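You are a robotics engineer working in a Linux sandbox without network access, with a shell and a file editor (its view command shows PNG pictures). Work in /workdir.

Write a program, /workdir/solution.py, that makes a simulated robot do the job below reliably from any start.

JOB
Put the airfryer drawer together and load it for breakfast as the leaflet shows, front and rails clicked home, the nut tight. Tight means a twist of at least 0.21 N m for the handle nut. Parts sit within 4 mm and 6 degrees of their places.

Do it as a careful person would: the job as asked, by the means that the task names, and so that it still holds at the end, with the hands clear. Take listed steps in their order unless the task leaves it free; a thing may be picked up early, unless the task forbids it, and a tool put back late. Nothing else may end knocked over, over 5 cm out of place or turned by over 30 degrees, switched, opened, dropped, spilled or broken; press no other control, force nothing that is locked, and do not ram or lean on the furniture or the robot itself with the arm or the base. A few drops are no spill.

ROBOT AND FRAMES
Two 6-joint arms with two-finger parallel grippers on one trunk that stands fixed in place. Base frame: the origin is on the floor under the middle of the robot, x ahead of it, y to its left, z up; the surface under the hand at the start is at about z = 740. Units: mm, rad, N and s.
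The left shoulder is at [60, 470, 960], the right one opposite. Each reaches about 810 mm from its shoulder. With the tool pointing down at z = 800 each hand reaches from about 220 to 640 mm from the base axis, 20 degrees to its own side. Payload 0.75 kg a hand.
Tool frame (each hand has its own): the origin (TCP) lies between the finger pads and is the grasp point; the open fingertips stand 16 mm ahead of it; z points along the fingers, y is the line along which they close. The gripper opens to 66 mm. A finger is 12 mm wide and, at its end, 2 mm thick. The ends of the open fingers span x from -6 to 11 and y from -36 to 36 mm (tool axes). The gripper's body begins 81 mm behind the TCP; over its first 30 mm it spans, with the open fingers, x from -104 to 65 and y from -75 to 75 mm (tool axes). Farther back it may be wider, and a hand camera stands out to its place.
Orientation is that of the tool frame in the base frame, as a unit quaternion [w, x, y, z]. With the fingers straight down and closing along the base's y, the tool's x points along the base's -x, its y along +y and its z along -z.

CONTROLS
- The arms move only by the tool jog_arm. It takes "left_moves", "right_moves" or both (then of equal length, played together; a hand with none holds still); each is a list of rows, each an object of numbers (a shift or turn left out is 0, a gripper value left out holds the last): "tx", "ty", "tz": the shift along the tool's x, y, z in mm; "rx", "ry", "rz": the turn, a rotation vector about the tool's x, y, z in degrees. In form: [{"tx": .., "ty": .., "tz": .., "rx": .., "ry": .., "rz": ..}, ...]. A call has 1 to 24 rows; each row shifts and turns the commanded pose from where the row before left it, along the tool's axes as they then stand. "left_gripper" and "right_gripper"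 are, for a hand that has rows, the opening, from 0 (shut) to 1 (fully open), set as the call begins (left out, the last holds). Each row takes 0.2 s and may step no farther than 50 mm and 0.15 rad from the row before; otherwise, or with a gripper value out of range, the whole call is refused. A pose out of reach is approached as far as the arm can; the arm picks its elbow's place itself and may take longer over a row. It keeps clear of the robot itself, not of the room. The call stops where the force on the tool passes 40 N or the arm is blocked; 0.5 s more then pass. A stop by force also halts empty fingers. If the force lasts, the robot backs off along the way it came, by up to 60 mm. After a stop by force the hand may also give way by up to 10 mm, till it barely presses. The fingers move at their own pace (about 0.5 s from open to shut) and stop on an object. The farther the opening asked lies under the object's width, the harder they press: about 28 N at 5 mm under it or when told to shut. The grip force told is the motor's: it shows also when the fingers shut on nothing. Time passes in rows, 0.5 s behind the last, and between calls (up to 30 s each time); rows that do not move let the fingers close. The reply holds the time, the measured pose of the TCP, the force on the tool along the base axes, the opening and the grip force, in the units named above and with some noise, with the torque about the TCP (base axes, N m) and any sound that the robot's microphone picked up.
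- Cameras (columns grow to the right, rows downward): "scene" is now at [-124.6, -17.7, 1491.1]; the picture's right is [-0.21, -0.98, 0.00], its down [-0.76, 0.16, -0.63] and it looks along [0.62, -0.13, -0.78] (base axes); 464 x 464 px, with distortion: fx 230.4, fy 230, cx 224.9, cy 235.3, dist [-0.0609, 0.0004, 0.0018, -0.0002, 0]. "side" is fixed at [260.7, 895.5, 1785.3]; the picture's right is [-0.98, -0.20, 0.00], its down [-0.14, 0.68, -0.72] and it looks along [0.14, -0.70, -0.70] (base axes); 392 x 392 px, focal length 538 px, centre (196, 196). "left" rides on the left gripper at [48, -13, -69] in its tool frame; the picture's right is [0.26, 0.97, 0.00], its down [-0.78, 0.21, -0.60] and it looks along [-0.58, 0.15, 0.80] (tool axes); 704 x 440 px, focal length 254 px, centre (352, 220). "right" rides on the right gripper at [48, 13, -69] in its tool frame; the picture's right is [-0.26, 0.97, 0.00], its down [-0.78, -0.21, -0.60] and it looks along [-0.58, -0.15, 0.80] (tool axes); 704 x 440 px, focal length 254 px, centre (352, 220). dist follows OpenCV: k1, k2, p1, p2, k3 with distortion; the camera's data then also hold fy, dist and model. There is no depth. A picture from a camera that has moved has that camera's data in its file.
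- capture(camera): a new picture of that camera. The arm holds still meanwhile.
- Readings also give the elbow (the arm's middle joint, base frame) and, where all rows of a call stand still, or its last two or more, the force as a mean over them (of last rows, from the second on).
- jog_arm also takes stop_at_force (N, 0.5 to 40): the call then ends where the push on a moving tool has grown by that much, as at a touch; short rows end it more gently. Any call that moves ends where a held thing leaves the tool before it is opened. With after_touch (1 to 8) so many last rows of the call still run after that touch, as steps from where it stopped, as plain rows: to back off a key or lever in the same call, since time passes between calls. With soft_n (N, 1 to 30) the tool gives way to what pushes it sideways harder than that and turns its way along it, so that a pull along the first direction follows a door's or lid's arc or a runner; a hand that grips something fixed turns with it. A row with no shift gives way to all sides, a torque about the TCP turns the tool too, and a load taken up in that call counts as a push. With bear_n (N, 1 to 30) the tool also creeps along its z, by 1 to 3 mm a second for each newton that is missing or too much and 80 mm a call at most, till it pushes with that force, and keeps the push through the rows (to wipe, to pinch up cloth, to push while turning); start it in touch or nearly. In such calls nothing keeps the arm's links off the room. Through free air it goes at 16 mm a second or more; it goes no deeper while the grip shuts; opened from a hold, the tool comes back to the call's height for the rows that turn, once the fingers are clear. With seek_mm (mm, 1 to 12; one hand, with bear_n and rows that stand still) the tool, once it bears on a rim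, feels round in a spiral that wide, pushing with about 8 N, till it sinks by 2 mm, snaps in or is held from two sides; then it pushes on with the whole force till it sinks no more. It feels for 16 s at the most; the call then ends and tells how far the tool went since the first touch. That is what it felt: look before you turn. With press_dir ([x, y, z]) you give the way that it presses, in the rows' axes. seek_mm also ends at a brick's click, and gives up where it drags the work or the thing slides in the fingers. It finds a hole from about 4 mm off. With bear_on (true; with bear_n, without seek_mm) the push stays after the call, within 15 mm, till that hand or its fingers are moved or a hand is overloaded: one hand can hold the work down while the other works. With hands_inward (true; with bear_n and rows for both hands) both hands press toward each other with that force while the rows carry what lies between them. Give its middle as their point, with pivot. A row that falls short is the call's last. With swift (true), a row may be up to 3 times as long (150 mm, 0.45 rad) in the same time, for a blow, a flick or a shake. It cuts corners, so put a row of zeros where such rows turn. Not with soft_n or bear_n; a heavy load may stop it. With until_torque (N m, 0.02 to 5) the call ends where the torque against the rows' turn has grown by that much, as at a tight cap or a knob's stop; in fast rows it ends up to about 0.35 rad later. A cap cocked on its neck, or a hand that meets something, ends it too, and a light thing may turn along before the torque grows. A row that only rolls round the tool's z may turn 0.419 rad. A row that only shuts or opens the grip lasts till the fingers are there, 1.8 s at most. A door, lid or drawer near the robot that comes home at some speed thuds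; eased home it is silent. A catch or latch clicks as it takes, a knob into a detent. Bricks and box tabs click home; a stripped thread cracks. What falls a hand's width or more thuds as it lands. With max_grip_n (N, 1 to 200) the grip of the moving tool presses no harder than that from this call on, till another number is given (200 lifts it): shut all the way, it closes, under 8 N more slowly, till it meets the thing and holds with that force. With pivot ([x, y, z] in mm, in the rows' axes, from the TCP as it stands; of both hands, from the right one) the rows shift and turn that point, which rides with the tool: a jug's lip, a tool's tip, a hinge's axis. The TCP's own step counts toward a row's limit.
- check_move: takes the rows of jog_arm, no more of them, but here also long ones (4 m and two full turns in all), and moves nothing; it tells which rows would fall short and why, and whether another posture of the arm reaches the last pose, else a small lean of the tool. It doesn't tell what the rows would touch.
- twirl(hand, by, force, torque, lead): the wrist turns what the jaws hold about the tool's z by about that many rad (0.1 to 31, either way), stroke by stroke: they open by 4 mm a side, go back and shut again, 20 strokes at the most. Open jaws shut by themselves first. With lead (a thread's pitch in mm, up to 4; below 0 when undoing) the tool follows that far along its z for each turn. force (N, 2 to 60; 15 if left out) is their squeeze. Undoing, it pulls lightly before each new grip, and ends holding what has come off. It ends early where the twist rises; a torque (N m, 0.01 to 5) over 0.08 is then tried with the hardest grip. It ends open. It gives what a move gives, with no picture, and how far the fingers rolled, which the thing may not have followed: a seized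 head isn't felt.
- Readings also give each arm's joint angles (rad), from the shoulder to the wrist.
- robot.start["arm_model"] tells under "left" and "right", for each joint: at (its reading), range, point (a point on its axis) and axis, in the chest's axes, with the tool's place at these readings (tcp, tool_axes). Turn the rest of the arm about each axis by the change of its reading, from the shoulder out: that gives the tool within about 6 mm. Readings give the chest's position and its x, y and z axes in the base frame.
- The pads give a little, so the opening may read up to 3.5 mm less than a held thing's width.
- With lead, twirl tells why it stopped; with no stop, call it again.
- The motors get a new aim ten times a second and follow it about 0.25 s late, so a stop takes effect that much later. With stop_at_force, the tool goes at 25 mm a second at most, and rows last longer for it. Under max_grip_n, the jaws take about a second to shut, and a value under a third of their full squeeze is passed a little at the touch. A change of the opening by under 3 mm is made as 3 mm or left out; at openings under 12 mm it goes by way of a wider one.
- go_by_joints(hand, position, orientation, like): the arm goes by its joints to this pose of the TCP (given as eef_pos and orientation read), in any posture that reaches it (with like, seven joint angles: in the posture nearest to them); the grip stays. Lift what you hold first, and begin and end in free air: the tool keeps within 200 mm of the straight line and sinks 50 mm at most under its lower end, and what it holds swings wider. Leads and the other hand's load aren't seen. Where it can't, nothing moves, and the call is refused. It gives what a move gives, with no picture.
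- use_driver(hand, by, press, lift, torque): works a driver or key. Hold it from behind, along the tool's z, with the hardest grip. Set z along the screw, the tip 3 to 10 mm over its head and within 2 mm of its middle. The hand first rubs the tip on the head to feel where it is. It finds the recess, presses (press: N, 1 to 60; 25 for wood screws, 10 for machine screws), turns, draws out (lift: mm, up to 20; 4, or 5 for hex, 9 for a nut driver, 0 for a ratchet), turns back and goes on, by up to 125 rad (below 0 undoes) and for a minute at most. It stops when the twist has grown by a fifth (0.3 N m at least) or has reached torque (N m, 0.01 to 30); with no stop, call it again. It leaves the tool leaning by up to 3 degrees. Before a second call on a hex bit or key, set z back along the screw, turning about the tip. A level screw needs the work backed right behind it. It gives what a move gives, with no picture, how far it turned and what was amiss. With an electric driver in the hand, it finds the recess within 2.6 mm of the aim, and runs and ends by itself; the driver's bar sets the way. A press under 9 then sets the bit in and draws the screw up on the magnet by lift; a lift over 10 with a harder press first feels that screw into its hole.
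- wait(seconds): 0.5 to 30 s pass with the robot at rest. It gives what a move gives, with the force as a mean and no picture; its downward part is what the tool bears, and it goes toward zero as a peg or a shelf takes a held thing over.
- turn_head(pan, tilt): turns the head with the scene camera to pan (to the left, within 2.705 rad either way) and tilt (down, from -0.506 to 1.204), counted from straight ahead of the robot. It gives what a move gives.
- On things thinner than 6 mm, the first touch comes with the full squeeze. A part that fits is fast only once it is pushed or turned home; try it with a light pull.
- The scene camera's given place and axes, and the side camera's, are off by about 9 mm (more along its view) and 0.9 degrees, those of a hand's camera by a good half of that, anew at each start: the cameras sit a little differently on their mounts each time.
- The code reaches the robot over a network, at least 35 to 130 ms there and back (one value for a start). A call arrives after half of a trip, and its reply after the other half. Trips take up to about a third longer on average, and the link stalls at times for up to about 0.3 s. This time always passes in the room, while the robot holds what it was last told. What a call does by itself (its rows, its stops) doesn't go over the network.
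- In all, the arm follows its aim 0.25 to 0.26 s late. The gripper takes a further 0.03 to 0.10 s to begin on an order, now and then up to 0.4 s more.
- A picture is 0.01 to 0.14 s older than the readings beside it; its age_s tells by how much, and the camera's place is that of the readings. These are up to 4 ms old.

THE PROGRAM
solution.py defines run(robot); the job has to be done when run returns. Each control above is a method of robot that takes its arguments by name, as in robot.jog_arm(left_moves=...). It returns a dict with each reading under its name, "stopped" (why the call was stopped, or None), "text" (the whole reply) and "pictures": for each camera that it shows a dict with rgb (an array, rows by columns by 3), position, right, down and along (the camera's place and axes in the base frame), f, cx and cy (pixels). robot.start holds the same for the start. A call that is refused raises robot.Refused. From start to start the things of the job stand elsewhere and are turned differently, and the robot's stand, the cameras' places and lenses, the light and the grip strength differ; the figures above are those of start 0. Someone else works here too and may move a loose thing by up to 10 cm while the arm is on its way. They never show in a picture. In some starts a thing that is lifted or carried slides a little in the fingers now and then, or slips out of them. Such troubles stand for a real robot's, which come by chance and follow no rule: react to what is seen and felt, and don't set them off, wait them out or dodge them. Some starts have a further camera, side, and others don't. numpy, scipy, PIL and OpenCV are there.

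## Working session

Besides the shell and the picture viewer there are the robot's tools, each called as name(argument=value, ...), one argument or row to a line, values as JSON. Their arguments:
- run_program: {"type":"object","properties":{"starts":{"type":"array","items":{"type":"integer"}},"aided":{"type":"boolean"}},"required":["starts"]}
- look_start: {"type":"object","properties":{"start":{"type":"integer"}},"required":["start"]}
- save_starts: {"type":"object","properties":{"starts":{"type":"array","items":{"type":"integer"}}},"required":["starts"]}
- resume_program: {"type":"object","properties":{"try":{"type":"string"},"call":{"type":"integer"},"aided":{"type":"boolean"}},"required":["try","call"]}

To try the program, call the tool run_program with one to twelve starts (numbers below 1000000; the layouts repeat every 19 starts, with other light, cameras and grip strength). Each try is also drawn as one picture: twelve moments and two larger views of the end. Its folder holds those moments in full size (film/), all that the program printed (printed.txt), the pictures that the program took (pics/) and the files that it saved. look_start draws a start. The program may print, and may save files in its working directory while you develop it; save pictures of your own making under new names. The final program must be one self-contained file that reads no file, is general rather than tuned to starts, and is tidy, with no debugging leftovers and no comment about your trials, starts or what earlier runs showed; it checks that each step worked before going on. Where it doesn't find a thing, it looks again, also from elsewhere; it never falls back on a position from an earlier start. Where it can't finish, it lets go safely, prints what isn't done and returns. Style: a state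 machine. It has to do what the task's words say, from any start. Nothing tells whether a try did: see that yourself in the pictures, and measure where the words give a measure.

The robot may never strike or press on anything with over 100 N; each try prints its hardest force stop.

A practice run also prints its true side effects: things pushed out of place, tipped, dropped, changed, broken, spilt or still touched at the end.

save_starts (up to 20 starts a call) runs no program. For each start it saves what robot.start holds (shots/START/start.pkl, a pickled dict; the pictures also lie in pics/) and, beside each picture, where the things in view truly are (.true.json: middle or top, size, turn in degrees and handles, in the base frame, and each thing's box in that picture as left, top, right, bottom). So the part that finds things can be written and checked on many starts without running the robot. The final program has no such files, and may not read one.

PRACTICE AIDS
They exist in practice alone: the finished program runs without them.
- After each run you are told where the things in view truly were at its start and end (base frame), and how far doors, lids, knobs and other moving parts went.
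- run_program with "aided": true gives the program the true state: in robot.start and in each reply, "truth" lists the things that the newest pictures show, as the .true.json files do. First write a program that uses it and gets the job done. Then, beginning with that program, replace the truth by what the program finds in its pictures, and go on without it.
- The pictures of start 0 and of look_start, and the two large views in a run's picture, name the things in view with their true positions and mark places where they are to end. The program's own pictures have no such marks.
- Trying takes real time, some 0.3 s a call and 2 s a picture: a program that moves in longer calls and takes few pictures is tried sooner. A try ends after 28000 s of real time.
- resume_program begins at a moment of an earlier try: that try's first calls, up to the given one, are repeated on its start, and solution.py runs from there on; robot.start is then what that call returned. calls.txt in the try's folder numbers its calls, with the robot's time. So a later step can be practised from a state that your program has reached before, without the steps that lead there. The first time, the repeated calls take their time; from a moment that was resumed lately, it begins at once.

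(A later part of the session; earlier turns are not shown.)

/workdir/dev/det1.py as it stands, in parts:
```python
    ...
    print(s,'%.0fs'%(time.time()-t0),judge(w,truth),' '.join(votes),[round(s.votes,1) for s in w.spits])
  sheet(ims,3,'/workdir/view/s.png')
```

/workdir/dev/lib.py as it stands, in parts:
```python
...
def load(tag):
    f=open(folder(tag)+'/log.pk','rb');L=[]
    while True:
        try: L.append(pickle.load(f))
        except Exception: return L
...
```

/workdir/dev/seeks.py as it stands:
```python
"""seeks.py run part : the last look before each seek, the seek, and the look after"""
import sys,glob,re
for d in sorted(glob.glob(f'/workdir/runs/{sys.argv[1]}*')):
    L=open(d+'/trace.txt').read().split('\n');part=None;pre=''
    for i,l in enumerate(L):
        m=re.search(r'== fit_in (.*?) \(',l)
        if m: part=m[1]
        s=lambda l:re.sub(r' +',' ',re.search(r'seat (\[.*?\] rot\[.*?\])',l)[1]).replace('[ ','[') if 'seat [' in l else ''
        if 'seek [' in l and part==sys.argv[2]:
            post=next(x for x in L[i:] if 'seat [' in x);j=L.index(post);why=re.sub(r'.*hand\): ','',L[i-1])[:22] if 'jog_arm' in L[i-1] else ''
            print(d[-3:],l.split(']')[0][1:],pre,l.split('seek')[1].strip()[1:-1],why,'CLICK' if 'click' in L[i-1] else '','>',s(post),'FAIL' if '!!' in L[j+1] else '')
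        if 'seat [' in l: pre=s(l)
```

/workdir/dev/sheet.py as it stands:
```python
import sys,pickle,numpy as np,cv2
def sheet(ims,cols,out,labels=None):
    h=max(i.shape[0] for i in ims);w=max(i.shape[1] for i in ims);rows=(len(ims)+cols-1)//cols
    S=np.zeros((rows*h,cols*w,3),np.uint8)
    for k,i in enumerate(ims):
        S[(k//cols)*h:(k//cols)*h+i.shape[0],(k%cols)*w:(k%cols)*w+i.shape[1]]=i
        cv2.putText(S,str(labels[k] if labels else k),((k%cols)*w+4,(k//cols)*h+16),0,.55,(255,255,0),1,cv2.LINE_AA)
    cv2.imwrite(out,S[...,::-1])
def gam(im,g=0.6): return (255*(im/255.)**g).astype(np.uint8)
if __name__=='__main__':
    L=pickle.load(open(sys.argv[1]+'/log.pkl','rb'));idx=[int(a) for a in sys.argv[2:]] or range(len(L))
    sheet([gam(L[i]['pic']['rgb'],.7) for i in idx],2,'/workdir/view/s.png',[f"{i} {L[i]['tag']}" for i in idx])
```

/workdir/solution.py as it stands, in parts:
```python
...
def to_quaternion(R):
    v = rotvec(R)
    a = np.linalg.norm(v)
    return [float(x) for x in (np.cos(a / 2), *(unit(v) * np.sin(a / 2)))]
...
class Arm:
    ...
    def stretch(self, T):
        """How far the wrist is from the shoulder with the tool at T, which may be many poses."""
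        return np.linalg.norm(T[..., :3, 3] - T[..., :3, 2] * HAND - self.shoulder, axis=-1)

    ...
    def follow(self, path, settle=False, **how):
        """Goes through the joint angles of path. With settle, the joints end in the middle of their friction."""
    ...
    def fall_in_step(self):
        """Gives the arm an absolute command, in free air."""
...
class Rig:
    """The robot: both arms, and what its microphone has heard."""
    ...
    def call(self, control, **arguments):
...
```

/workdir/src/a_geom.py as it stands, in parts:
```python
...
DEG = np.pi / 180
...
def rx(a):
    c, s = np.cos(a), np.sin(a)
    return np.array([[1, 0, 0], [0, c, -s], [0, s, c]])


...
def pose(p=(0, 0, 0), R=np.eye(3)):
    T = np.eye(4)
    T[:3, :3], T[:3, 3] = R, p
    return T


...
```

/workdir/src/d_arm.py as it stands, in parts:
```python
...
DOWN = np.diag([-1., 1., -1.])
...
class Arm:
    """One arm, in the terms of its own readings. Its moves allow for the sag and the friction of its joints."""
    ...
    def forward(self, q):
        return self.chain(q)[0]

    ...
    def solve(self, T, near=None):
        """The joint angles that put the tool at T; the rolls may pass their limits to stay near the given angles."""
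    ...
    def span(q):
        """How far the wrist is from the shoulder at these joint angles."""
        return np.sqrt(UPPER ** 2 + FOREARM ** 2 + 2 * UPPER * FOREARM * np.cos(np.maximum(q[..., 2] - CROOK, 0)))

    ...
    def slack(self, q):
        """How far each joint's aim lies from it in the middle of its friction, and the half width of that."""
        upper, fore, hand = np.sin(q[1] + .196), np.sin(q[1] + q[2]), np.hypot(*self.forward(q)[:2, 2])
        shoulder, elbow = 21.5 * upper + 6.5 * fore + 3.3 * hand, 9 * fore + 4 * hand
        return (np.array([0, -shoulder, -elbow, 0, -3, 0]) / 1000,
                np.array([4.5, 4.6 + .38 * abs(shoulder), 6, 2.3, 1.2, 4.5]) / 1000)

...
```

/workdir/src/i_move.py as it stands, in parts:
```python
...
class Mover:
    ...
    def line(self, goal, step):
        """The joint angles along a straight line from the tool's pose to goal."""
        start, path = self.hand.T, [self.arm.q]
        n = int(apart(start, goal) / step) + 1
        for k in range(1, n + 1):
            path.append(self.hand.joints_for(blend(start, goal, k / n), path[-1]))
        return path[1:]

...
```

run_program(
  starts=[201,203,210],
  aided=true,
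)

```text
start 201: the program ran to its end; ended at 123 s after 93 calls; force stops 0; side effects: none; picture: runs/029_start201/film.png
truly, at the start (base frame, mm): fryer pan middle [579.0, -33.0, 789.0], turned 72.0 degrees; drawer handle middle [410.0, -162.0, 757.0], turned -77.0 degrees; crisper plate middle [605.0, 207.0, 769.0], turned -7.0 degrees; teal egg mould middle [315.0, 184.0, 766.0], turned -6.0 degrees; orange egg mould middle [313.0, 411.0, 765.0], turned -103.0 degrees; orange egg mould middle [491.0, 523.0, 760.0], turned -116.0 degrees; teal egg mould middle [439.0, 396.0, 768.0], turned -94.0 degrees; sausage spit middle [486.0, -305.0, 763.0], turned -90.0 degrees; sausage spit middle [486.0, -345.0, 763.0], turned -90.0 degrees; sausage spit middle [486.0, -385.0, 763.0], turned -90.0 degrees; sausage spit middle [486.0, -425.0, 763.0], turned -90.0 degrees; drawer front middle [550.0, -204.0, 790.0], turned -90.0 degrees; handle nut middle [358.0, -180.0, 755.0], turned -90.0 degrees; notched rail middle [433.0, 11.0, 753.0], turned 97.0 degrees; notched rail middle [363.0, 0.0, 761.0], turned -90.0 degrees; white kitchen board middle [490.0, -20.0, 755.0], turned -90.0 degrees
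truly, at the end (base frame, mm): fryer pan middle [579.0, -33.0, 789.0], turned 72.0 degrees; drawer handle middle [410.0, -162.0, 757.0], turned -77.0 degrees; crisper plate middle [605.0, 207.0, 769.0], turned -7.0 degrees; teal egg mould middle [315.0, 184.0, 766.0], turned -6.0 degrees; orange egg mould middle [313.0, 411.0, 765.0], turned -103.0 degrees; orange egg mould middle [491.0, 523.0, 760.0], turned -116.0 degrees; teal egg mould middle [439.0, 396.0, 768.0], turned -94.0 degrees; sausage spit middle [486.0, -305.0, 763.0], turned -90.0 degrees; sausage spit middle [486.0, -345.0, 763.0], turned -90.0 degrees; sausage spit middle [486.0, -385.0, 763.0], turned -90.0 degrees; sausage spit middle [486.0, -425.0, 763.0], turned -90.0 degrees; drawer front middle [550.0, -204.0, 790.0], turned -90.0 degrees; handle nut middle [358.0, -180.0, 755.0], turned -90.0 degrees; notched rail middle [433.0, 11.0, 753.0], turned 97.0 degrees; notched rail middle [363.0, 0.0, 761.0], turned -90.0 degrees; white kitchen board middle [490.0, -20.0, 755.0], turned -90.0 degrees

start 203: the program ran to its end; ended at 111 s after 93 calls; force stops 0; side effects: none; picture: runs/029_start203/film.png
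truly, at the start (base frame, mm): fryer pan middle [600.0, -137.0, 789.0], turned 168.0 degrees; drawer handle middle [415.0, -280.0, 757.0], turned -90.0 degrees; crisper plate middle [630.0, 116.0, 769.0], turned -106.0 degrees; teal egg mould middle [336.0, 220.0, 768.0], turned 70.0 degrees; orange egg mould middle [408.0, 70.0, 768.0], turned 82.0 degrees; orange egg mould middle [407.0, 349.0, 764.0], turned -180.0 degrees; teal egg mould middle [483.0, 289.0, 768.0], turned -96.0 degrees; sausage spit middle [486.0, -405.0, 763.0], turned -90.0 degrees; sausage spit middle [486.0, -445.0, 763.0], turned -90.0 degrees; sausage spit middle [486.0, -485.0, 763.0], turned -90.0 degrees; sausage spit middle [486.0, -525.0, 763.0], turned -90.0 degrees; drawer front middle [550.0, -304.0, 790.0], turned -90.0 degrees; handle nut middle [366.0, -261.0, 755.0], turned 171.0 degrees; notched rail middle [415.0, -100.0, 761.0], turned -90.0 degrees; notched rail middle [363.0, -100.0, 761.0], turned -90.0 degrees; white kitchen board middle [490.0, -120.0, 755.0], turned -90.0 degrees
truly, at the end (base frame, mm): fryer pan middle [600.0, -137.0, 789.0], turned 168.0 degrees; drawer handle middle [415.0, -280.0, 757.0], turned -90.0 degrees; crisper plate middle [630.0, 116.0, 769.0], turned -106.0 degrees; teal egg mould middle [336.0, 220.0, 768.0], turned 70.0 degrees; orange egg mould middle [408.0, 70.0, 768.0], turned 82.0 degrees; orange egg mould middle [407.0, 349.0, 764.0], turned -180.0 degrees; teal egg mould middle [483.0, 289.0, 768.0], turned -96.0 degrees; sausage spit middle [486.0, -405.0, 763.0], turned -90.0 degrees; sausage spit middle [486.0, -445.0, 763.0], turned -90.0 degrees; sausage spit middle [486.0, -485.0, 763.0], turned -90.0 degrees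; sausage spit middle [486.0, -525.0, 763.0], turned -90.0 degrees; drawer front middle [550.0, -304.0, 790.0], turned -90.0 degrees; handle nut middle [366.0, -261.0, 755.0], turned 171.0 degrees; notched rail middle [415.0, -100.0, 761.0], turned -90.0 degrees; notched rail middle [363.0, -100.0, 761.0], turned -90.0 degrees; white kitchen board middle [490.0, -120.0, 755.0], turned -90.0 degrees

start 210: the program ran to its end; ended at 118 s after 93 calls; force stops 0; side effects: none; picture: runs/029_start210/film.png
truly, at the start (base frame, mm): fryer pan middle [545.0, -61.0, 789.0], turned -90.0 degrees; drawer handle middle [415.0, -230.0, 757.0], turned -90.0 degrees; crisper plate middle [559.0, 236.0, 773.0], turned 88.0 degrees; teal egg mould middle [330.0, 223.0, 768.0], turned 18.0 degrees; orange egg mould middle [330.0, 355.0, 768.0], turned 148.0 degrees; orange egg mould middle [406.0, 274.0, 768.0], turned -96.0 degrees; teal egg mould middle [504.0, 490.0, 760.0], turned 124.0 degrees; sausage spit middle [486.0, -355.0, 763.0], turned -90.0 degrees; sausage spit middle [486.0, -395.0, 763.0], turned -90.0 degrees; sausage spit middle [486.0, -435.0, 763.0], turned -90.0 degrees; sausage spit middle [486.0, -475.0, 763.0], turned -90.0 degrees; drawer front middle [550.0, -254.0, 790.0], turned -90.0 degrees; handle nut middle [371.0, -212.0, 755.0], turned -100.0 degrees; notched rail middle [415.0, -50.0, 761.0], turned -90.0 degrees; notched rail middle [363.0, -50.0, 761.0], turned -90.0 degrees; white kitchen board middle [490.0, -70.0, 755.0], turned -90.0 degrees
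truly, at the end (base frame, mm): fryer pan middle [545.0, -61.0, 789.0], turned -90.0 degrees; drawer handle middle [415.0, -230.0, 757.0], turned -90.0 degrees; crisper plate middle [559.0, 236.0, 773.0], turned 88.0 degrees; teal egg mould middle [330.0, 223.0, 768.0], turned 18.0 degrees; orange egg mould middle [330.0, 355.0, 768.0], turned 148.0 degrees; orange egg mould middle [406.0, 274.0, 768.0], turned -96.0 degrees; teal egg mould middle [504.0, 490.0, 760.0], turned 124.0 degrees; sausage spit middle [486.0, -355.0, 763.0], turned -90.0 degrees; sausage spit middle [486.0, -395.0, 763.0], turned -90.0 degrees; sausage spit middle [486.0, -435.0, 763.0], turned -90.0 degrees; sausage spit middle [486.0, -475.0, 763.0], turned -90.0 degrees; drawer front middle [550.0, -254.0, 790.0], turned -90.0 degrees; handle nut middle [371.0, -212.0, 755.0], turned -100.0 degrees; notched rail middle [415.0, -50.0, 761.0], turned -90.0 degrees; notched rail middle [363.0, -50.0, 761.0], turned -90.0 degrees; white kitchen board middle [490.0, -70.0, 755.0], turned -90.0 degrees
```

```bash
cd /workdir/dev; export OMP_NUM_THREADS=1 OPENBLAS_NUM_THREADS=1; cat > /tmp/s7.py <<'E'
from lib import *
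ims=[]
for P in (324,380):
  for j in range(6):
    im=np.full((260,220,3),255,np.uint8);amp=[12,26,16,9,9,12][j]
    X=lambda v:int(110+v/amp*100);Y=lambda v:int(135-v/amp*100)
    cv2.line(im,(X(-amp),Y(-amp)),(X(amp),Y(amp)),(200,200,200));cv2.line(im,(0,Y(0)),(220,Y(0)),(200,200,200));cv2.line(im,(X(0),0),(X(0),260),(200,200,200))
    for t,c in zip((201,203,210),((220,0,0),(0,150,0),(0,0,255))):
        D=[d for d in pickle.load(open(f'/workdir/runs/029_start{t}/stair.pk','rb')) if d[0][0]==P]
        pts=np.array([(X(d[2][j]*1e3),Y((d[3][j]+d[4][j])*500)) for d in D]);cv2.polylines(im,[pts],False,c,1,cv2.LINE_AA)
        for p,d in zip(pts,D):
            if d[1] is None: cv2.circle(im,tuple(p),2,c,-1)
    cv2.putText(im,f'j{j} amp {amp} band {D[0][5][j]*1e3:.1f}',(5,12),0,.42,(0,0,0),1,cv2.LINE_AA);ims.append(im)
sheet(ims,6,'/workdir/view/s.png',[' ']*12)
E
PYTHONPATH=.:$PYTHONPATH python3 /tmp/s7.py
```

```text
(no output)
```

View /workdir/view/s.png

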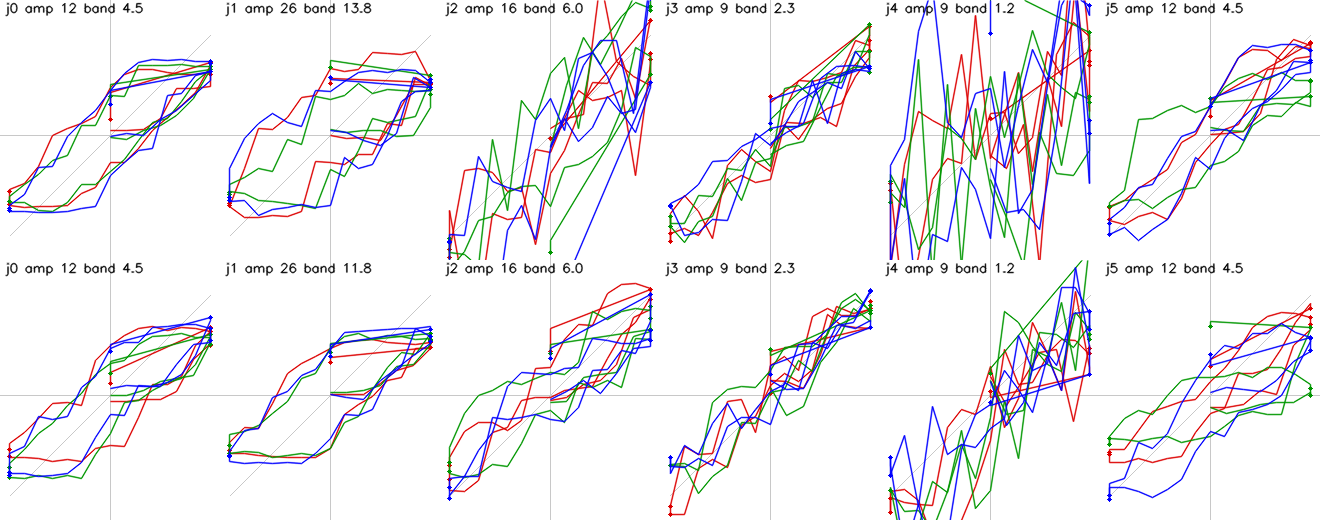

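```bash
cd /workdir/dev; export OMP_NUM_THREADS=1 OPENBLAS_NUM_THREADS=1; cat > /tmp/s8.py <<'E'
from lib import *
np.set_printoptions(precision=1)
a=Arm(None,'right')
D=[d for d in pickle.load(open(f'/workdir/runs/029_start203/stair.pk','rb')) if d[0][0]==324]
q=a.solve(pose(D[0][0],rx(8*DEG)@DOWN));print(a.span(q))
for d in D[:28]: print(None if d[1] is None else round(d[1],2),d[3]*1e3,d[4]*1e3,(a.forward(q+d[3])-a.forward(q))[:3,3],(a.forward(q+d[2])-a.forward(q))[:3,3],d[6],round(d[7],1))
E
PYTHONPATH=.:$PYTHONPATH python3 /tmp/s8.py
```

```text
590.9633653949661
0.0 [ 0.2  2.2 -2.6 -2.7 -3.4  1.8] [-0.8  0.7 -1.4 -0.8 -4.6  0. ] [ 0.9  0.8 -0.4] [0. 0. 0.] [8.3, 14.8, 5.5] 7.7
0.17 [-0.3  0.7  8.3 -1.1 -7.3  0.9] [-0.8  0.7  7.6 -0.8 -7.6  0. ] [ 0.5  0.1 -2.9] [-1.5  0.2 -3.3] [8.4, 15.4, 5.2] 8.4
0.33 [ -0.2   1.8  13.6  -0.4 -10.9   0.8] [  1.2   0.7  17.6  -0.8 -12.6   0. ] [ 0.3  0.2 -5.1] [-3.   0.4 -6.6] [8.6, 13.6, 4.8] 9.2
0.5 [ 1.1  1.5 10.   1.8  1.1  5. ] [ 1.2  0.7 12.6  3.2 -0.6  2. ] [-1.6 -0.9 -4. ] [-4.6  0.6 -9.9] [-1.3, -3.7, 0.1] 9.9
0.67 [ 2.6 -1.7 17.7  4.4 -4.3  4.4] [ 2.2  0.7 14.6  6.2 -2.6  3. ] [-2.9 -0.4 -4.5] [ -6.1   0.8 -13.2] [0.5, -0.6, 2.2] 10.7
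0.83 [ 4.5 -1.  22.8  5.9 -4.8  4.3] [ 4.2  0.7 21.6  6.2 -2.6  3. ] [-4.4 -0.3 -6.5] [ -7.6   0.9 -16.5] [2.0, 3.3, 4.1] 11.4
1.0 [ 7.6  6.5 24.2  6.2 -2.2  5.1] [ 8.2  7.7 21.6  6.2 -0.6  5. ] [ -6.2   0.  -11.2] [ -9.2   1.  -19.7] [-3.8, -8.3, -0.9] 12.2
None [ 8.3 11.5 19.6  5.   3.5  5.9] [ 8.2  9.7 21.6  6.2  2.4  7. ] [ -6.5  -0.2 -12.7] [ -9.2   1.  -19.7] [-3.5, -8.9, -1.4] 15.7
None [ 8.3 12.8 18.4  6.8  4.5  6.1] [ 8.2 10.7 21.6  8.2  2.4  7. ] [ -6.8   0.  -13. ] [ -9.2   1.  -19.7] [-4.0, -7.2, -0.9] 19.3
1.0 [ 8.3 12.6 19.   6.8  4.   6.1] [ 8.2 10.7 21.6  8.2  2.4  7. ] [ -6.8   0.  -13.1] [ -9.2   1.  -19.7] [-4.1, -8.4, -1.3] 20.0
0.86 [ 8.4 11.6 20.8  6.8  3.2  6.1] [ 8.2 10.7 21.6  8.2  4.4  7. ] [ -7.   -0.1 -13.1] [ -7.9   0.9 -16.9] [-4.1, -6.4, -1.6] 20.8
0.71 [ 8.8 12.1 18.2  4.2 -3.   8.1] [ 8.2 10.7 19.6  5.2 -2.6  7. ] [ -5.9   1.2 -12.5] [ -6.5   0.8 -14.1] [0.7, 0.4, -0.6] 21.7
0.57 [ 8.5 12.9 14.1  4.2  4.9  6.2] [ 8.2 10.7 17.6  5.2  2.4  7. ] [ -6.2   0.4 -11.8] [ -5.2   0.7 -11.3] [-0.2, 1.3, -1.0] 22.5
0.43 [ 8.4 10.6 14.   3.5 -4.4  7.8] [ 8.2 10.7 12.6  3.2 -4.6  7. ] [ -5.2   1.9 -10.3] [-3.9  0.5 -8.5] [9.3, 17.3, 4.2] 23.2
0.29 [ 8.4 14.1 -0.4  3.7  6.7  6.6] [ 8.2 12.7  2.6  5.2  4.4  7. ] [-5.2  1.9 -7.9] [-2.6  0.4 -5.7] [3.1, 6.1, 1.6] 24.0
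0.14 [  5.2   9.9  14.1   3.1 -10.8   6.3] [ 4.2 10.7 10.6  5.2 -7.6  5. ] [-2.9  2.  -9.8] [-1.3  0.2 -2.8] [12.0, 23.4, 5.5] 24.8
0.0 [ 5.3  8.7 10.2 -3.9 -4.9  3.9] [ 4.2  9.7  9.6 -1.8 -4.6  3. ] [-2.   0.9 -8.1] [0. 0. 0.] [0.8, 2.3, -4.0] 25.6
-0.14 [ 1.  10.4  1.4 -1.8  3.4  2.5] [ 1.2  9.7  3.6 -0.8  1.4  3. ] [-0.4 -0.3 -6.4] [ 1.3 -0.2  2.8] [0.3, 1.9, -4.1] 26.4
-0.29 [  1.1  -2.6   5.3  -4.6 -12.    3.9] [  1.2  -2.3   5.6  -1.8 -11.6   3. ] [1.  1.2 0. ] [ 2.6 -0.4  5.7] [12.5, 22.8, 5.5] 27.2
-0.43 [ -2.2  -1.1 -12.8  -4.2   4.7   3.9] [ -2.8  -1.3 -11.4  -1.8   4.4   2. ] [ 2.2 -0.3  4.5] [ 3.8 -0.7  8.6] [-3.2, -6.7, -5.9] 27.9
-0.57 [ -3.2  -9.9  -0.1  -5.4 -13.5   2. ] [ -2.8  -9.3  -1.4  -5.8 -12.6   2. ] [3.6 0.6 5.9] [ 5.1 -0.9 11.4] [12.1, 22.7, 6.5] 28.7
-0.71 [ -4.7  -8.9 -19.6  -5.    5.1   1.8] [ -4.8  -8.3 -22.4  -5.8   8.4   2. ] [ 3.8 -0.6 11.1] [ 6.4 -1.2 14.3] [-5.1, -6.8, -6.2] 29.5
-0.86 [ -6.1 -10.6 -20.7  -8.2  -5.5  -6.4] [ -5.8 -11.3 -17.4  -7.8  -7.6  -7. ] [ 6.2  0.6 12.7] [ 7.6 -1.5 17.2] [11.8, 22.2, 6.0] 30.2
-1.0 [ -7.  -12.7 -19.4  -8.1  -4.7  -7.2] [ -7.8 -13.3 -18.4  -7.8  -5.6  -9. ] [ 6.4 -0.  13.4] [ 8.8 -1.8 20. ] [7.7, 15.2, 2.7] 31.0
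None [ -8.  -15.9 -15.9  -6.9  -6.6  -8.1] [ -7.8 -15.3 -17.4  -7.8  -5.6  -9. ] [ 6.6 -0.4 14.2] [ 8.8 -1.8 20. ] [7.4, 14.0, 2.5] 34.5
None [ -8.2 -13.9 -22.7  -8.6  -2.8  -8.3] [ -7.8 -16.3 -18.4  -7.8  -5.6  -9. ] [ 7.1 -0.4 15.1] [ 8.8 -1.8 20. ] [6.7, 10.9, 1.5] 38.0
-1.0 [ -8.4 -13.1 -24.8  -8.6  -1.5  -8.4] [ -7.8 -16.3 -18.4  -7.8  -5.6  -9. ] [ 7.2 -0.4 15.3] [ 8.8 -1.8 20. ] [5.1, 9.5, 1.4] 38.8
-0.86 [ -8.4 -14.3 -21.9 -10.5  -4.2  -6.8] [ -7.8 -16.3 -15.4  -8.8  -7.6  -9. ] [ 7.6 -0.5 15.1] [ 7.6 -1.5 17.2] [5.0, 8.7, 1.0] 39.5
```

```bash
cd /workdir/dev; export OMP_NUM_THREADS=1 OPENBLAS_NUM_THREADS=1; ls /workdir/runs/029_start203; head -c 1500 /workdir/runs/029_start203/calls.txt; cat > /tmp/s8.py <<'E'
from lib import *
np.set_printoptions(precision=2)
a=Arm(None,'right')
for t in (201,203,210):
 for P,tilt in(((324,30,1000),8),((380,-120,950),0)):
  D=[d for d in pickle.load(open(f'/workdir/runs/029_start{t}/stair.pk','rb')) if d[0]==P]
  q=a.solve(pose(P,rx(tilt*DEG)@DOWN));sag=a.slack(q)[0]
  mid=None
  # mid from joint reading: d[4]=jr-mid+sag  (jr rounded) unknown -> only differences
  dev=np.array([(d[3]+d[4])/2-d[2] for d in D])*1e3
  print(t,P,'j4 dev',np.round(dev[:,4]).astype(int).tolist())
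  print('      j3 dev',np.round(dev[:,3]).astype(int).tolist())
E
PYTHONPATH=.:$PYTHONPATH python3 /tmp/s8.py
```

```text
calls.txt
film
film.png
pics
printed.txt
solution.py
stair.pk
1 2.8 s jog_arm
2 6.2 s jog_arm
3 6.9 s go_by_joints
4 7.7 s jog_arm
5 8.4 s jog_arm
6 9.2 s jog_arm
7 9.9 s jog_arm
8 10.7 s jog_arm
9 11.4 s jog_arm
10 12.2 s jog_arm
11 15.7 s wait
12 19.3 s wait
13 20.0 s jog_arm
14 20.8 s jog_arm
15 21.7 s jog_arm
16 22.5 s jog_arm
17 23.2 s jog_arm
18 24.0 s jog_arm
19 24.8 s jog_arm
20 25.6 s jog_arm
21 26.4 s jog_arm
22 27.2 s jog_arm
23 27.9 s jog_arm
24 28.7 s jog_arm
25 29.5 s jog_arm
26 30.2 s jog_arm
27 31.0 s jog_arm
28 34.5 s wait
29 38.0 s wait
30 38.8 s jog_arm
31 39.5 s jog_arm
32 40.3 s jog_arm
33 41.1 s jog_arm
34 41.9 s jog_arm
35 42.7 s jog_arm
36 43.4 s jog_arm
37 44.2 s jog_arm
38 44.9 s jog_arm
39 45.7 s jog_arm
40 46.4 s jog_arm
41 47.2 s jog_arm
42 47.9 s jog_arm
43 48.7 s jog_arm
44 49.4 s jog_arm
45 53.0 s wait
46 53.7 s jog_arm
47 57.3 s wait
48 60.6 s jog_arm
49 61.4 s go_by_joints
50 62.1 s jog_arm
51 62.9 s jog_arm
52 63.6 s jog_arm
53 64.4 s jog_arm
54 65.2 s jog_arm
55 65.9 s jog_arm
56 66.7 s jog_arm
57 70.2 s wait
58 73.8 s wait
59 74.5 s jog_arm
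60 75.3 s jog_arm
61 76.0 s jog_arm
62 76.8 s jog_arm
63 77.5 s jog_arm
64 78.4 s jog_arm
65 79.1 s jog_arm
66 79.9 s jog_arm
67 80.6 s jog_arm
68 81.4 s jog_arm
69 82.1 s jog_arm
70 82.9 s jog_arm
71 83.6 s jog_arm
72 84.4 s jog_arm
73 85.1 s jog_arm
74 88.7 s wait
75 92.2 s wait
76 93.0 s jog_arm
77 93.7 s jog_arm
78 94.5 s jog_arm
79 95.2 s jog_arm
80 96.0 s jog_arm
81 96.7 s jog_arm
82 97.5 s jog_arm
83 98.2 s jog_arm
84 99.0 s jog_arm
85 99.8 s jog_arm
86 100201 (324, 30, 1000) j4 dev [-2, -5, -2, -16, 1, 3, 0, -2, -3, -1, 13, -1, 2, -4, -4, 1, 2, -1, 10, 4, 6, 9, 5, -3, 4, 5, 4, -9, -5, 1, 2, 0, 12, -2, 1, 3, -7, 0, -6, 6, -7, -1, 1, 2]
      j3 dev [-1, 0, -2, -3, -5, -1, -1, -1, 0, -1, 1, -1, 0, 1, 2, 1, -3, -1, 1, 1, -4, -1, 2, 2, -1, 0, 0, -1, -3, -2, -1, -1, -3, -4, 0, -3, -2, -3, -4, -2, -2, 1, 3, 4]
201 (380, -120, 950) j4 dev [2, -2, -2, -1, -2, -10, -5, -5, -5, -5, -3, -1, -1, 3, -3, -4, 3, -1, 1, 1, -5, -3, -2, 0, -2, 0, 0, -1, -3, -8, -8, -9, -7, -4, 3, -2, -3, -2, -6, 2, -7, -7, 0, 0]
      j3 dev [1, 0, -2, -1, 2, 0, -1, -1, -1, -1, -1, 1, 3, 3, 0, 2, 3, -2, 2, 3, 0, 1, 3, -1, -1, -2, -2, -3, 0, -1, -3, 0, -1, 1, 1, -1, -2, 2, 0, -2, -3, -3, 4, 0]
203 (324, 30, 1000) j4 dev [-4, -9, -15, -4, -9, -11, -10, -6, -6, -6, -4, -9, -1, -8, 3, -10, -5, 4, -9, 8, -8, 13, 1, 4, 3, 5, 5, 2, -4, -3, 5, 2, -1, 5, -2, 2, 6, 0, -2, -4, -1, 0, 14, 12]
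      j3 dev [-2, -2, -4, -2, -1, -1, -3, -3, -2, -2, 0, -2, 0, 0, 2, 3, -3, 0, -1, 1, 0, 1, 0, 1, 2, 1, 1, -2, -1, -2, 0, -3, -1, -2, -1, -2, -3, 0, -1, -2, 0, 1, 1, 1]
203 (380, -120, 950) j4 dev [1, -3, -4, 1, -1, -3, -3, -4, -4, -3, 0, -4, -2, 0, 4, 6, -2, -6, -2, -5, -7, -4, -3, 1, 0, 0, 1, -7, -5, -3, -5, -1, -9, -9, -2, -8, 0, -2, 2, -5, 5, 4, 2, 2]
      j3 dev [1, -3, -4, -2, -1, 0, -2, -2, -1, -2, 1, 2, 0, 1, 2, 3, 2, 2, 3, 4, 4, 0, 2, 3, 3, 3, 3, 1, -2, -2, -3, 0, -1, 0, -1, 1, -2, 0, 1, 1, -1, -1, 4, 4]
210 (324, 30, 1000) j4 dev [-3, -8, -10, -13, -5, 8, -13, -8, -9, -9, 6, 7, 0, 4, 0, -4, 4, 5, 2, 5, 19, 16, 7, 6, -3, -3, -3, 4, -10, -4, -6, 0, -4, -9, 4, -10, -9, -1, 5, 6, 2, 3, 17, 9]
      j3 dev [-1, -1, -2, 1, 0, -1, -3, -3, -3, -3, 0, -2, 0, 0, 0, 0, 1, 1, 1, 2, 3, 2, 2, 3, 3, 3, 3, -1, -2, -2, -4, -2, 1, -1, -1, -2, 1, -4, -1, -2, -3, -3, 3, 1]
210 (380, -120, 950) j4 dev [1, -4, -4, 0, -3, 0, -1, -3, -1, -2, 2, 3, -2, -2, 3, -3, -3, -3, -2, -1, 4, -4, 4, 2, 2, 3, 3, -6, -3, -10, -9, -2, 0, -1, 1, -2, -5, -2, -6, 4, -5, -7, -1, -1]
      j3 dev [1, -1, -2, -1, 0, -1, 0, 0, 0, 0, -1, 1, 1, 1, 2, 0, 0, 0, 0, 3, 3, 1, 3, 2, 3, 3, 3, 1, 1, -1, 1, 1, -1, -3, 0, -2, 1, -1, 0, -2, -2, -3, 3, 2]
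```

```bash
cd /workdir/dev; cat > t_stair.py <<'E'
import pickle
def run(robot):
    rig=Rig(robot);out=[]
    a=rig.arms['left'];a.follow(list(np.linspace(a.q,a.solve(pose((450,430,1100),DOWN)),12)[1:]))
    a=rig.arms['right']
    q=a.solve(pose((324,30,1000),rx(8*DEG)@DOWN));a.follow(list(np.linspace(a.q,q,12)[1:]),settle=True);a.fall_in_step()
    def go(name,rows):
        v=[]
        for row in rows:
            r=rig.call('jog_arm',right_moves=row if isinstance(row,list) else [row]);v.append(f"{r['right_joint angles'][5]*1000-q[4]*1000:.0f}/{r['right_wrist_force'][1]:.0f}")
        print(name,' '.join(v))
    go('AB',[{'tz':10*(-1)**k} for k in range(14)])
    go('ty',[{'ty':.1}]*30)
    go('rx',[{'rx':.02}]*30)
    go('zero',[{'tz':0}]*8)
    go('tiny',[{'tz':1e-3}]*8)
    go('ABrow',[[{'tz':3},{'tz':-3}]]*12)
E
cat ../src/*.py t_stair.py > ../solution.py
```

```text
(no output)
```

run_program(
  starts=[203],
  aided=true,
)

```text
start 203: the program ran to its end; ended at 87 s after 105 calls; force stops 0; side effects: none; picture: runs/030_start203/film.png
truly, at the start (base frame, mm): fryer pan middle [600.0, -137.0, 789.0], turned 168.0 degrees; drawer handle middle [415.0, -280.0, 757.0], turned -90.0 degrees; crisper plate middle [630.0, 116.0, 769.0], turned -106.0 degrees; teal egg mould middle [336.0, 220.0, 768.0], turned 70.0 degrees; orange egg mould middle [408.0, 70.0, 768.0], turned 82.0 degrees; orange egg mould middle [407.0, 349.0, 764.0], turned -180.0 degrees; teal egg mould middle [483.0, 289.0, 768.0], turned -96.0 degrees; sausage spit middle [486.0, -405.0, 763.0], turned -90.0 degrees; sausage spit middle [486.0, -445.0, 763.0], turned -90.0 degrees; sausage spit middle [486.0, -485.0, 763.0], turned -90.0 degrees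; sausage spit middle [486.0, -525.0, 763.0], turned -90.0 degrees; drawer front middle [550.0, -304.0, 790.0], turned -90.0 degrees; handle nut middle [366.0, -261.0, 755.0], turned 171.0 degrees; notched rail middle [415.0, -100.0, 761.0], turned -90.0 degrees; notched rail middle [363.0, -100.0, 761.0], turned -90.0 degrees; white kitchen board middle [490.0, -120.0, 755.0], turned -90.0 degrees
truly, at the end (base frame, mm): fryer pan middle [600.0, -137.0, 789.0], turned 168.0 degrees; drawer handle middle [415.0, -280.0, 757.0], turned -90.0 degrees; crisper plate middle [630.0, 116.0, 769.0], turned -106.0 degrees; teal egg mould middle [336.0, 220.0, 768.0], turned 70.0 degrees; orange egg mould middle [408.0, 70.0, 768.0], turned 82.0 degrees; orange egg mould middle [407.0, 349.0, 764.0], turned -180.0 degrees; teal egg mould middle [483.0, 289.0, 768.0], turned -96.0 degrees; sausage spit middle [486.0, -405.0, 763.0], turned -90.0 degrees; sausage spit middle [486.0, -445.0, 763.0], turned -90.0 degrees; sausage spit middle [486.0, -485.0, 763.0], turned -90.0 degrees; sausage spit middle [486.0, -525.0, 763.0], turned -90.0 degrees; drawer front middle [550.0, -304.0, 790.0], turned -90.0 degrees; handle nut middle [366.0, -261.0, 755.0], turned 171.0 degrees; notched rail middle [415.0, -100.0, 761.0], turned -90.0 degrees; notched rail middle [363.0, -100.0, 761.0], turned -90.0 degrees; white kitchen board middle [490.0, -120.0, 755.0], turned -90.0 degrees
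AB -34/16 -1/-6 -34/18 -4/-6 -32/13 -6/-4 -38/15 -8/-5 -32/15 -3/-7 -34/8 -4/-6 -32/14 -6/-6
ty -6/-6 1/-8 1/-6 1/-6 1/-8 1/-7 3/-7 3/-6 3/-7 8/-8 8/-4 11/-17 15/-18 24/-20 24/-19 24/-17 24/-18 34/-21 31/-4 31/-3 31/-4 31/-4 31/-10 38/-20 38/-19 36/-8 36/-8 36/-8 36/-8 36/-9
rx 31/8 31/9 31/8 31/8 31/8 31/1 31/1 36/-15 38/-6 38/-6 36/-2 36/-1 36/-2 31/9 31/-2 31/-1 31/-2 50/-21 50/-19 55/-21 55/-20 55/-19 55/-18 53/-6 55/-16 55/-14 55/-14 55/-14 55/-13 55/-13
zero 55/-13 55/-13 55/-12 55/-11 55/-11 55/-12 55/-10 55/-9
tiny 55/-9 55/-9 55/-10 55/-9 55/-9 55/-8 55/-7 55/-8
ABrow 48/5 46/4 53/-17 53/-15 60/-20 57/-12 48/5 58/-18 53/-4 51/-4 48/10 44/5
```

```bash
cd /workdir/dev; cat > t_stair.py <<'E'
import pickle
def run(robot):
    rig=Rig(robot);out=[]
    a=rig.arms['left'];a.follow(list(np.linspace(a.q,a.solve(pose((450,430,1100),DOWN)),12)[1:]))
    a=rig.arms['right']
    T0=pose((560,-470,960),DOWN)
    q=a.solve(T0);a.follow(list(np.linspace(a.q,q,12)[1:]),settle=True)
    def go(name,rows):
        for row in rows:
            r=rig.call('jog_arm',right_moves=[row,{'tz':0},{'tz':0}]);out.append((name,row,{k:v for k,v in r.items() if k.startswith('right')}))
    T0=pose((610,-470,1000),DOWN);print(a.stretch(T0))
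    rig.call('go_by_joints',hand='right',position=T0[:3,3].tolist(),orientation=to_quaternion(T0[:3,:3]),like=np.insert(a.solve(T0),2,0).tolist())
    go('x+',[{'tx':-.1}]*40);go('x-',[{'tx':.1}]*40)
    go('r+',[{'ry':.025}]*40);go('r-',[{'ry':-.025}]*40)
    go('z',[{'rz':.05}]*30)
    pickle.dump(out,open('stair.pk','wb'))
E
cat ../src/*.py t_stair.py > ../solution.py
```

```text
(no output)
```

run_program(
  starts=[203],
  aided=true,
)

```text
start 203: the program ran to its end; ended at 228 s after 193 calls; force stops 0; side effects: none; picture: runs/031_start203/film.png
truly, at the start (base frame, mm): fryer pan middle [600.0, -137.0, 789.0], turned 168.0 degrees; drawer handle middle [415.0, -280.0, 757.0], turned -90.0 degrees; crisper plate middle [630.0, 116.0, 769.0], turned -106.0 degrees; teal egg mould middle [336.0, 220.0, 768.0], turned 70.0 degrees; orange egg mould middle [408.0, 70.0, 768.0], turned 82.0 degrees; orange egg mould middle [407.0, 349.0, 764.0], turned -180.0 degrees; teal egg mould middle [483.0, 289.0, 768.0], turned -96.0 degrees; sausage spit middle [486.0, -405.0, 763.0], turned -90.0 degrees; sausage spit middle [486.0, -445.0, 763.0], turned -90.0 degrees; sausage spit middle [486.0, -485.0, 763.0], turned -90.0 degrees; sausage spit middle [486.0, -525.0, 763.0], turned -90.0 degrees; drawer front middle [550.0, -304.0, 790.0], turned -90.0 degrees; handle nut middle [366.0, -261.0, 755.0], turned 171.0 degrees; notched rail middle [415.0, -100.0, 761.0], turned -90.0 degrees; notched rail middle [363.0, -100.0, 761.0], turned -90.0 degrees; white kitchen board middle [490.0, -120.0, 755.0], turned -90.0 degrees
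truly, at the end (base frame, mm): fryer pan middle [600.0, -137.0, 789.0], turned 168.0 degrees; drawer handle middle [415.0, -280.0, 757.0], turned -90.0 degrees; crisper plate middle [630.0, 116.0, 769.0], turned -106.0 degrees; teal egg mould middle [336.0, 220.0, 768.0], turned 70.0 degrees; orange egg mould middle [408.0, 70.0, 768.0], turned 82.0 degrees; orange egg mould middle [407.0, 349.0, 764.0], turned -180.0 degrees; teal egg mould middle [483.0, 289.0, 768.0], turned -96.0 degrees; sausage spit middle [486.0, -405.0, 763.0], turned -90.0 degrees; sausage spit middle [486.0, -445.0, 763.0], turned -90.0 degrees; sausage spit middle [486.0, -485.0, 763.0], turned -90.0 degrees; sausage spit middle [486.0, -525.0, 763.0], turned -90.0 degrees; drawer front middle [550.0, -304.0, 790.0], turned -90.0 degrees; handle nut middle [366.0, -261.0, 755.0], turned 171.0 degrees; notched rail middle [415.0, -100.0, 761.0], turned -90.0 degrees; notched rail middle [363.0, -100.0, 761.0], turned -90.0 degrees; lens cloth middle [637.0, -776.0, 756.0], its own corners [[609.0, -702.0, 741.0], [617.0, -783.0, 741.0], [701.0, -892.0, 741.0], [579.0, -802.0, 741.0]], 24% lying open
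600.0033666572214
```

```bash
cd /workdir/dev; cat > /tmp/s8.py <<'E'
import pickle,numpy as np,glob
D=pickle.load(open(sorted(glob.glob('/workdir/runs/*/stair.pk'))[-1],'rb'))
for name in dict.fromkeys(d[0] for d in D):
    X=[d[2] for d in D if d[0]==name];print(name)
    for j in ((1,3,5) if name!='z' else (0,4,6)): print('  q',j,' '.join(f"{(x['right_joint angles'][j]-D[0][2]['right_joint angles'][j])*1000:.0f}" for x in X))
    print('  F  ',' '.join(f"{x['right_mean force'][0]:.0f}" for x in X))
E
python3 /tmp/s8.py
```

```text
x+
  q 1 0 1 1 1 12 12 8 12 12 22 22 22 22 22 22 24 24 24 24 34 34 27 27 38 38 45 36 36 36 47 47 47 47 47 61 61 62 62 62 73
  q 3 0 0 1 1 -11 -11 -4 -7 -7 -26 -26 -28 -28 -28 -30 -30 -30 -30 -32 -56 -56 -42 -42 -63 -63 -75 -56 -56 -56 -75 -77 -77 -77 -77 -108 -108 -108 -108 -108 -129
  q 5 0 0 0 0 10 10 5 9 9 21 21 21 21 21 21 21 21 21 21 35 35 26 26 36 38 43 33 33 33 43 43 43 43 43 59 59 59 59 59 66
  F   2 1 1 0 -14 -12 -3 -7 -7 -20 -19 -18 -17 -16 -16 -14 -14 -13 -12 -17 -16 -5 -5 -15 -13 -17 -6 -7 -7 -14 -13 -12 -12 -11 -10 -7 -6 -6 -6 -5
x-
  q 1 73 73 73 75 62 62 62 62 62 62 62 68 47 48 48 40 40 40 40 38 38 36 34 40 38 34 34 34 33 29 29 29 29 29 27 26 26 26 24 24
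  q 3 -129 -129 -129 -129 -102 -102 -102 -102 -102 -102 -102 -110 -67 -68 -70 -47 -46 -46 -46 -46 -46 -42 -35 -44 -44 -33 -33 -33 -33 -23 -23 -23 -21 -21 -21 -16 -16 -16 -11 -11
  q 5 66 66 66 66 54 54 54 54 54 54 54 59 38 38 40 28 26 26 26 26 26 23 21 26 26 21 21 21 21 14 14 14 14 14 14 12 12 12 9 9
  F   -0 -0 -1 -1 -1 -2 -2 -2 -2 -2 -2 -3 5 4 2 10 9 9 9 8 8 1 11 2 2 9 11 10 9 17 16 15 14 13 12 17 16 15 18 17
r+
  q 1 20 20 20 20 20 20 19 19 19 33 34 34 34 34 34 36 36 36 36 36 36 29 29 29 64 64 59 59 59 59 59 55 59 59 50 47 47 47 47 47
  q 3 -2 -2 -2 -2 0 0 0 0 1 -44 -44 -44 -44 -44 -44 -47 -47 -47 -47 -47 -49 -33 -33 -32 -112 -108 -95 -95 -93 -93 -93 -88 -93 -93 -72 -65 -63 -63 -63 -63
  q 5 5 5 5 3 3 3 3 3 3 33 33 33 33 33 33 35 35 35 35 35 35 28 28 28 73 73 64 64 64 64 64 61 64 64 54 50 50 50 49 49
  F   19 18 17 16 15 14 13 13 12 -6 -3 -3 -4 -3 -3 -5 -5 -5 -5 -4 -4 10 8 8 -4 8 8 7 6 6 5 7 4 3 6 9 9 8 7 7
r-
  q 1 55 55 55 55 55 57 61 61 61 61 61 61 61 61 61 64 64 64 64 47 38 43 43 43 43 43 36 40 40 40 40 40 40 40 40 40 40 22 22 22
  q 3 -81 -81 -81 -82 -82 -84 -91 -91 -91 -91 -91 -91 -91 -93 -93 -100 -100 -100 -100 -47 -32 -44 -44 -44 -46 -46 -33 -40 -40 -40 -40 -40 -40 -44 -44 -44 -44 5 1 0
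  q 5 59 59 59 59 61 61 64 64 64 64 64 64 64 64 64 70 70 70 70 40 31 36 36 36 36 36 30 33 33 33 33 33 33 33 33 35 35 5 10 10
  F   -2 -2 -1 -2 -1 -2 -4 -3 -4 -4 -3 -3 -3 -3 -3 -3 -3 -3 -3 1 2 -4 -4 -3 -3 -3 7 1 1 2 2 2 2 -1 -1 -0 0 4 -9 -8
z
  q 0 2 2 2 2 2 2 2 2 2 2 2 2 2 2 2 2 2 2 2 2 2 2 2 2 0 0 0 0 0 0
  q 4 0 0 0 0 0 0 0 0 0 0 2 4 4 4 4 0 0 0 0 0 0 0 2 4 4 4 4 4 0 0
  q 6 4 4 4 4 4 4 4 4 4 4 4 5 5 7 7 9 9 9 11 11 11 11 12 12 12 14 14 14 18 19
  F   -7 7 8 -9 -10 -9 -8 -7 -7 -6 -13 -13 -10 -9 -11 -13 -12 -11 -11 -10 -9 1 16 15 15 15 15 14 3 -6
```

```bash
cd /workdir/dev; for p in nut rail handle; do echo == $p; python3 seeks.py 028 $p | cut -c1-170; done
```

```text
== nut
201 280 [-0.3 0.7 10.6] rot[0. 0.1 -0. ] [0.0, 0.7, 0.0]   > [-0.3 -1.9 4.3] rot[-0.6 0.4 -0.1] FAIL
201 300 [0.2 -0.3 11.5] rot[0. 0. 0.2] [-0.4, 0.6, 0.0]   > [0.9 -1.2 4.6] rot[-1.5 0.5 -0.7] FAIL
201 355 [1. -2.2 12.1] rot[-0.1 -0.2 -0.1] [-0.8, 0.7, 0.0]   > [1. -2.8 4.6] rot[-1.9 0.9 0. ] FAIL
201 379 [1. -1.4 10.8] rot[-0.4 -0.1 -0.2] [-0.6, 1.1, -0.1]   > [1.5 -2. 4.9] rot[-1.3 1.1 0.7] FAIL
201 418 [0. -0.5 10.1] rot[-0.2 -0.2 -0.4] [-0.2, 0.4, 0.0]   > [-0. -1.5 4.8] rot[-0.7 0.5 -0.8] FAIL
201 445 [0.7 -0.1 12.3] rot[1. -0.2 -0.8] [-0.2, 1.0, 0.0]   > [1. -3.7 4.8] rot[-2.7 1. 0.1] FAIL
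201 489 [0.1 -0.6 11. ] rot[0.4 0.2 -0. ] [-0.2, 1.1, 0.0]   > [1.1 -3. 4.8] rot[-1.9 1.1 -1.4] FAIL
202 222 [-0. 0.1 11.5] rot[-0.4 0.3 -0.2] [-1.1, -5.8, -5.3] it sank and bears agai  > [-0.8 -1.1 1. ] rot[0.2 -0.1 -0.8] 
203 352 [0.6 1. 10.9] rot[0.4 -0.1 0.1] [-3.3, -1.1, -6.1] it sank and bears agai  > [-0.9 -1.3 -0.1] rot[1.7 2.4 0. ] 
205 235 [0.5 0. 10.9] rot[0. -0.3 -0.2] [-2.4, -5.5, -5.9] it sank and bears agai  > [1.1 5.4 -0. ] rot[-1.3 -2.9 -0.2] 
208 258 [-0.4 -0.7 10.7] rot[-0.1 0.4 -0.1] [-3.7, -0.6, -2.1]   > [4.3 -1.4 3.6] rot[-0.5 5.6 -0.4] FAIL
208 276 [0.4 0.7 10.4] rot[0.9 0.1 0.5] [0.4, 2.8, 0.1]   > [1. -4.9 6.6] rot[-1.5 0.6 0.3] FAIL
208 319 [0.2 -0.4 11.3] rot[-0.6 0.2 -0. ] [-1.2, 0.3, -3.1]   > [-1.5 0.4 -0.9] rot[1.3 3.9 -3.8] 
210 285 [-0.3 -0.8 11.4] rot[0.4 0. -0.1] [-1.5, -4.3, -5.0]   > [-1.2 -0.4 1.3] rot[-2.4 2.5 -2.2] 
211 289 [-0.6 -0.2 11.8] rot[0. -0.1 -0.1] [-0.1, 0.8, 0.0]   > [-0.2 2.1 4.2] rot[0.2 0.5 0.1] FAIL
211 307 [0.3 -0.2 10.2] rot[0.4 -0.3 0.2] [-0.6, 0.7, 0.0]   > [0.6 -1. 4.4] rot[-2. -0.3 -0.4] FAIL
211 352 [0. 0.5 10.7] rot[0.1 -0.3 -0.1] [0.8, -0.2, -6.5] it sank and bears agai  > [-1.4 0.1 -0.4] rot[0.6 2.4 -0.4] 
212 264 [-0.1 -1.2 11.2] rot[-0.4 -0.1 0.3] [-1.0, -0.2, -5.8] it sank and bears agai  > [-1.3 0.3 -0.4] rot[1.6 2.3 -0.4] 
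== rail
203 943 [1. 0.7 20. ] rot[0.1 0.7 0.3] [1.2, -0.4, -5.5] it sank and bears agai  > [10.3 0.6 -1.2] rot[-0.2 -5.5 -1. ] FAIL
203 969 [2.6 0.3 24.4] rot[-0.1 -0.7 -0.1] [1.0, 0.5, -11.9] it sank and bears agai  > [1.6 0.1 -2.2] rot[-2.1 -3.3 -1.1] 
203 1011 [0.3 -0.1 22.5] rot[-0.4 0.2 -0.4] [0.5, 0.0, -1.5]   > [0.1 0.3 -0.2] rot[0.5 0.6 -0.2] FAIL
203 1035 [1.1 -1.2 22.3] rot[-0.3 0.1 0.1] [0.5, 0.1, -1.2]   > [2.4 0.4 1.3] rot[1.5 -1.4 -0. ] FAIL
208 858 [2.1 0.5 21.7] rot[0.2 -0.6 -0.3] [-1.3, -3.3, -1.7]   > [1.5 0.3 1.1] rot[-0.5 1.4 -0.1] FAIL
208 879 [0.2 -0. 22.6] rot[0. 0.2 0.2] [0.3, 1.3, -11.9] it sank and bears agai  > [1. 0.1 0.7] rot[0.2 0.1 -0.3] 
208 922 [-0.2 -0.5 22.5] rot[-0.1 0.1 0.1] [-0.2, 0.3, -3.4] it sank and bears agai  > [-1.1 -0.6 -1.8] rot[1.4 1.5 -0.8] 
210 851 [-0.5 -0.7 23.1] rot[-0.3 0. 0. ] [-3.2, -0.7, -3.1] it sank and bears agai  > [1.7 -1. -0.6] rot[-0.8 0.7 0.1] 
210 882 [-0.4 -0.6 22.4] rot[0. 0.6 0.2] [0.0, -15.0, -29.9] it sank and bears agai  > [-6. 20.9 -24.7] rot[1.6 2.2 -1.2] FAIL
210 898 [-0.9 -0.4 22.5] rot[0. 0.2 -0.2] [-4.7, 0.7, -6.7] it sank and bears agai  > [1.2 -1.5 -1.5] rot[0.8 1.4 -0.3] 
211 897 [0.9 0.1 22.4] rot[-0.3 -0.3 0.2] [-2.8, 2.8, -8.9] it sank and bears agai  > [2.5 3.4 4.5] rot[2. -1. 0.3] FAIL
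== handle
201 239 [-0.3 -0.8 34.7] rot[0. 0. 0.1] [-0.2, -0.1, -0.3]   > [-0.3 -1.5 1.3] rot[-1. 0.8 0.7] 
202 185 [-0.8 0.3 35.2] rot[0. 0.3 -0. ] [0.2, 0.5, -1.4]   > [-0.7 -0.8 2. ] rot[-0.2 3.8 -0.6] 
203 282 [1.3 0.6 35. ] rot[-0.1 -0.3 -0. ] [-3.7, -0.3, -19.8] it sank and bears agai  > [-1.7 -0.7 18.6] rot[2.3 12.6 0. ] FAIL
203 309 [1.2 1.4 34.3] rot[0.3 -0.1 -0.1] [-2.6, -0.7, -1.2]   > [-1.2 0.1 1. ] rot[1.2 1.3 -3.2] 
204 287 [-0. -1.6 34.1] rot[-1.2 1.4 -0.2] [-2.7, -0.8, -0.4]   > [-2.7 -1.4 8. ] rot[1.7 0.3 -1.5] FAIL
204 307 [-0.5 -2.3 33.9] rot[0.7 0. -0.6] [1.0, 0.3, -0.8]   > [-1.1 2.6 8.2] rot[1.1 1.8 0.8] FAIL
205 199 [-1. 0.5 34.9] rot[0.2 0.1 -0.1] [-0.4, -0.6, -1.6]   > [-1.4 0.6 2. ] rot[-1.2 4.4 -1.5] 
208 212 [0.5 -0.2 34.9] rot[0.3 0.1 -0.1] [2.1, -2.1, -31.2] it sank and bears agai  > [-1.5 0.5 1.2] rot[-2.3 3. 0.3] 
210 246 [-0.2 -0.9 34.4] rot[0.2 0.2 0.2] [0.1, 0.4, 0.0]   > [-1.9 -0.2 0.5] rot[-0.6 0.5 0.2] 
211 256 [-0.9 -0.5 34.3] rot[0.1 -0.2 -0.2] [0.0, 0.6, 0.0]   > [-0.8 -1.3 1.6] rot[-0.7 0.4 1.1] 
212 227 [-1. -0.2 34.5] rot[-0. 0.2 -0.1] [-1.1, 0.3, -1.7]   > [-1.8 0.3 2.1] rot[-0.6 4.8 -0.1] 
```

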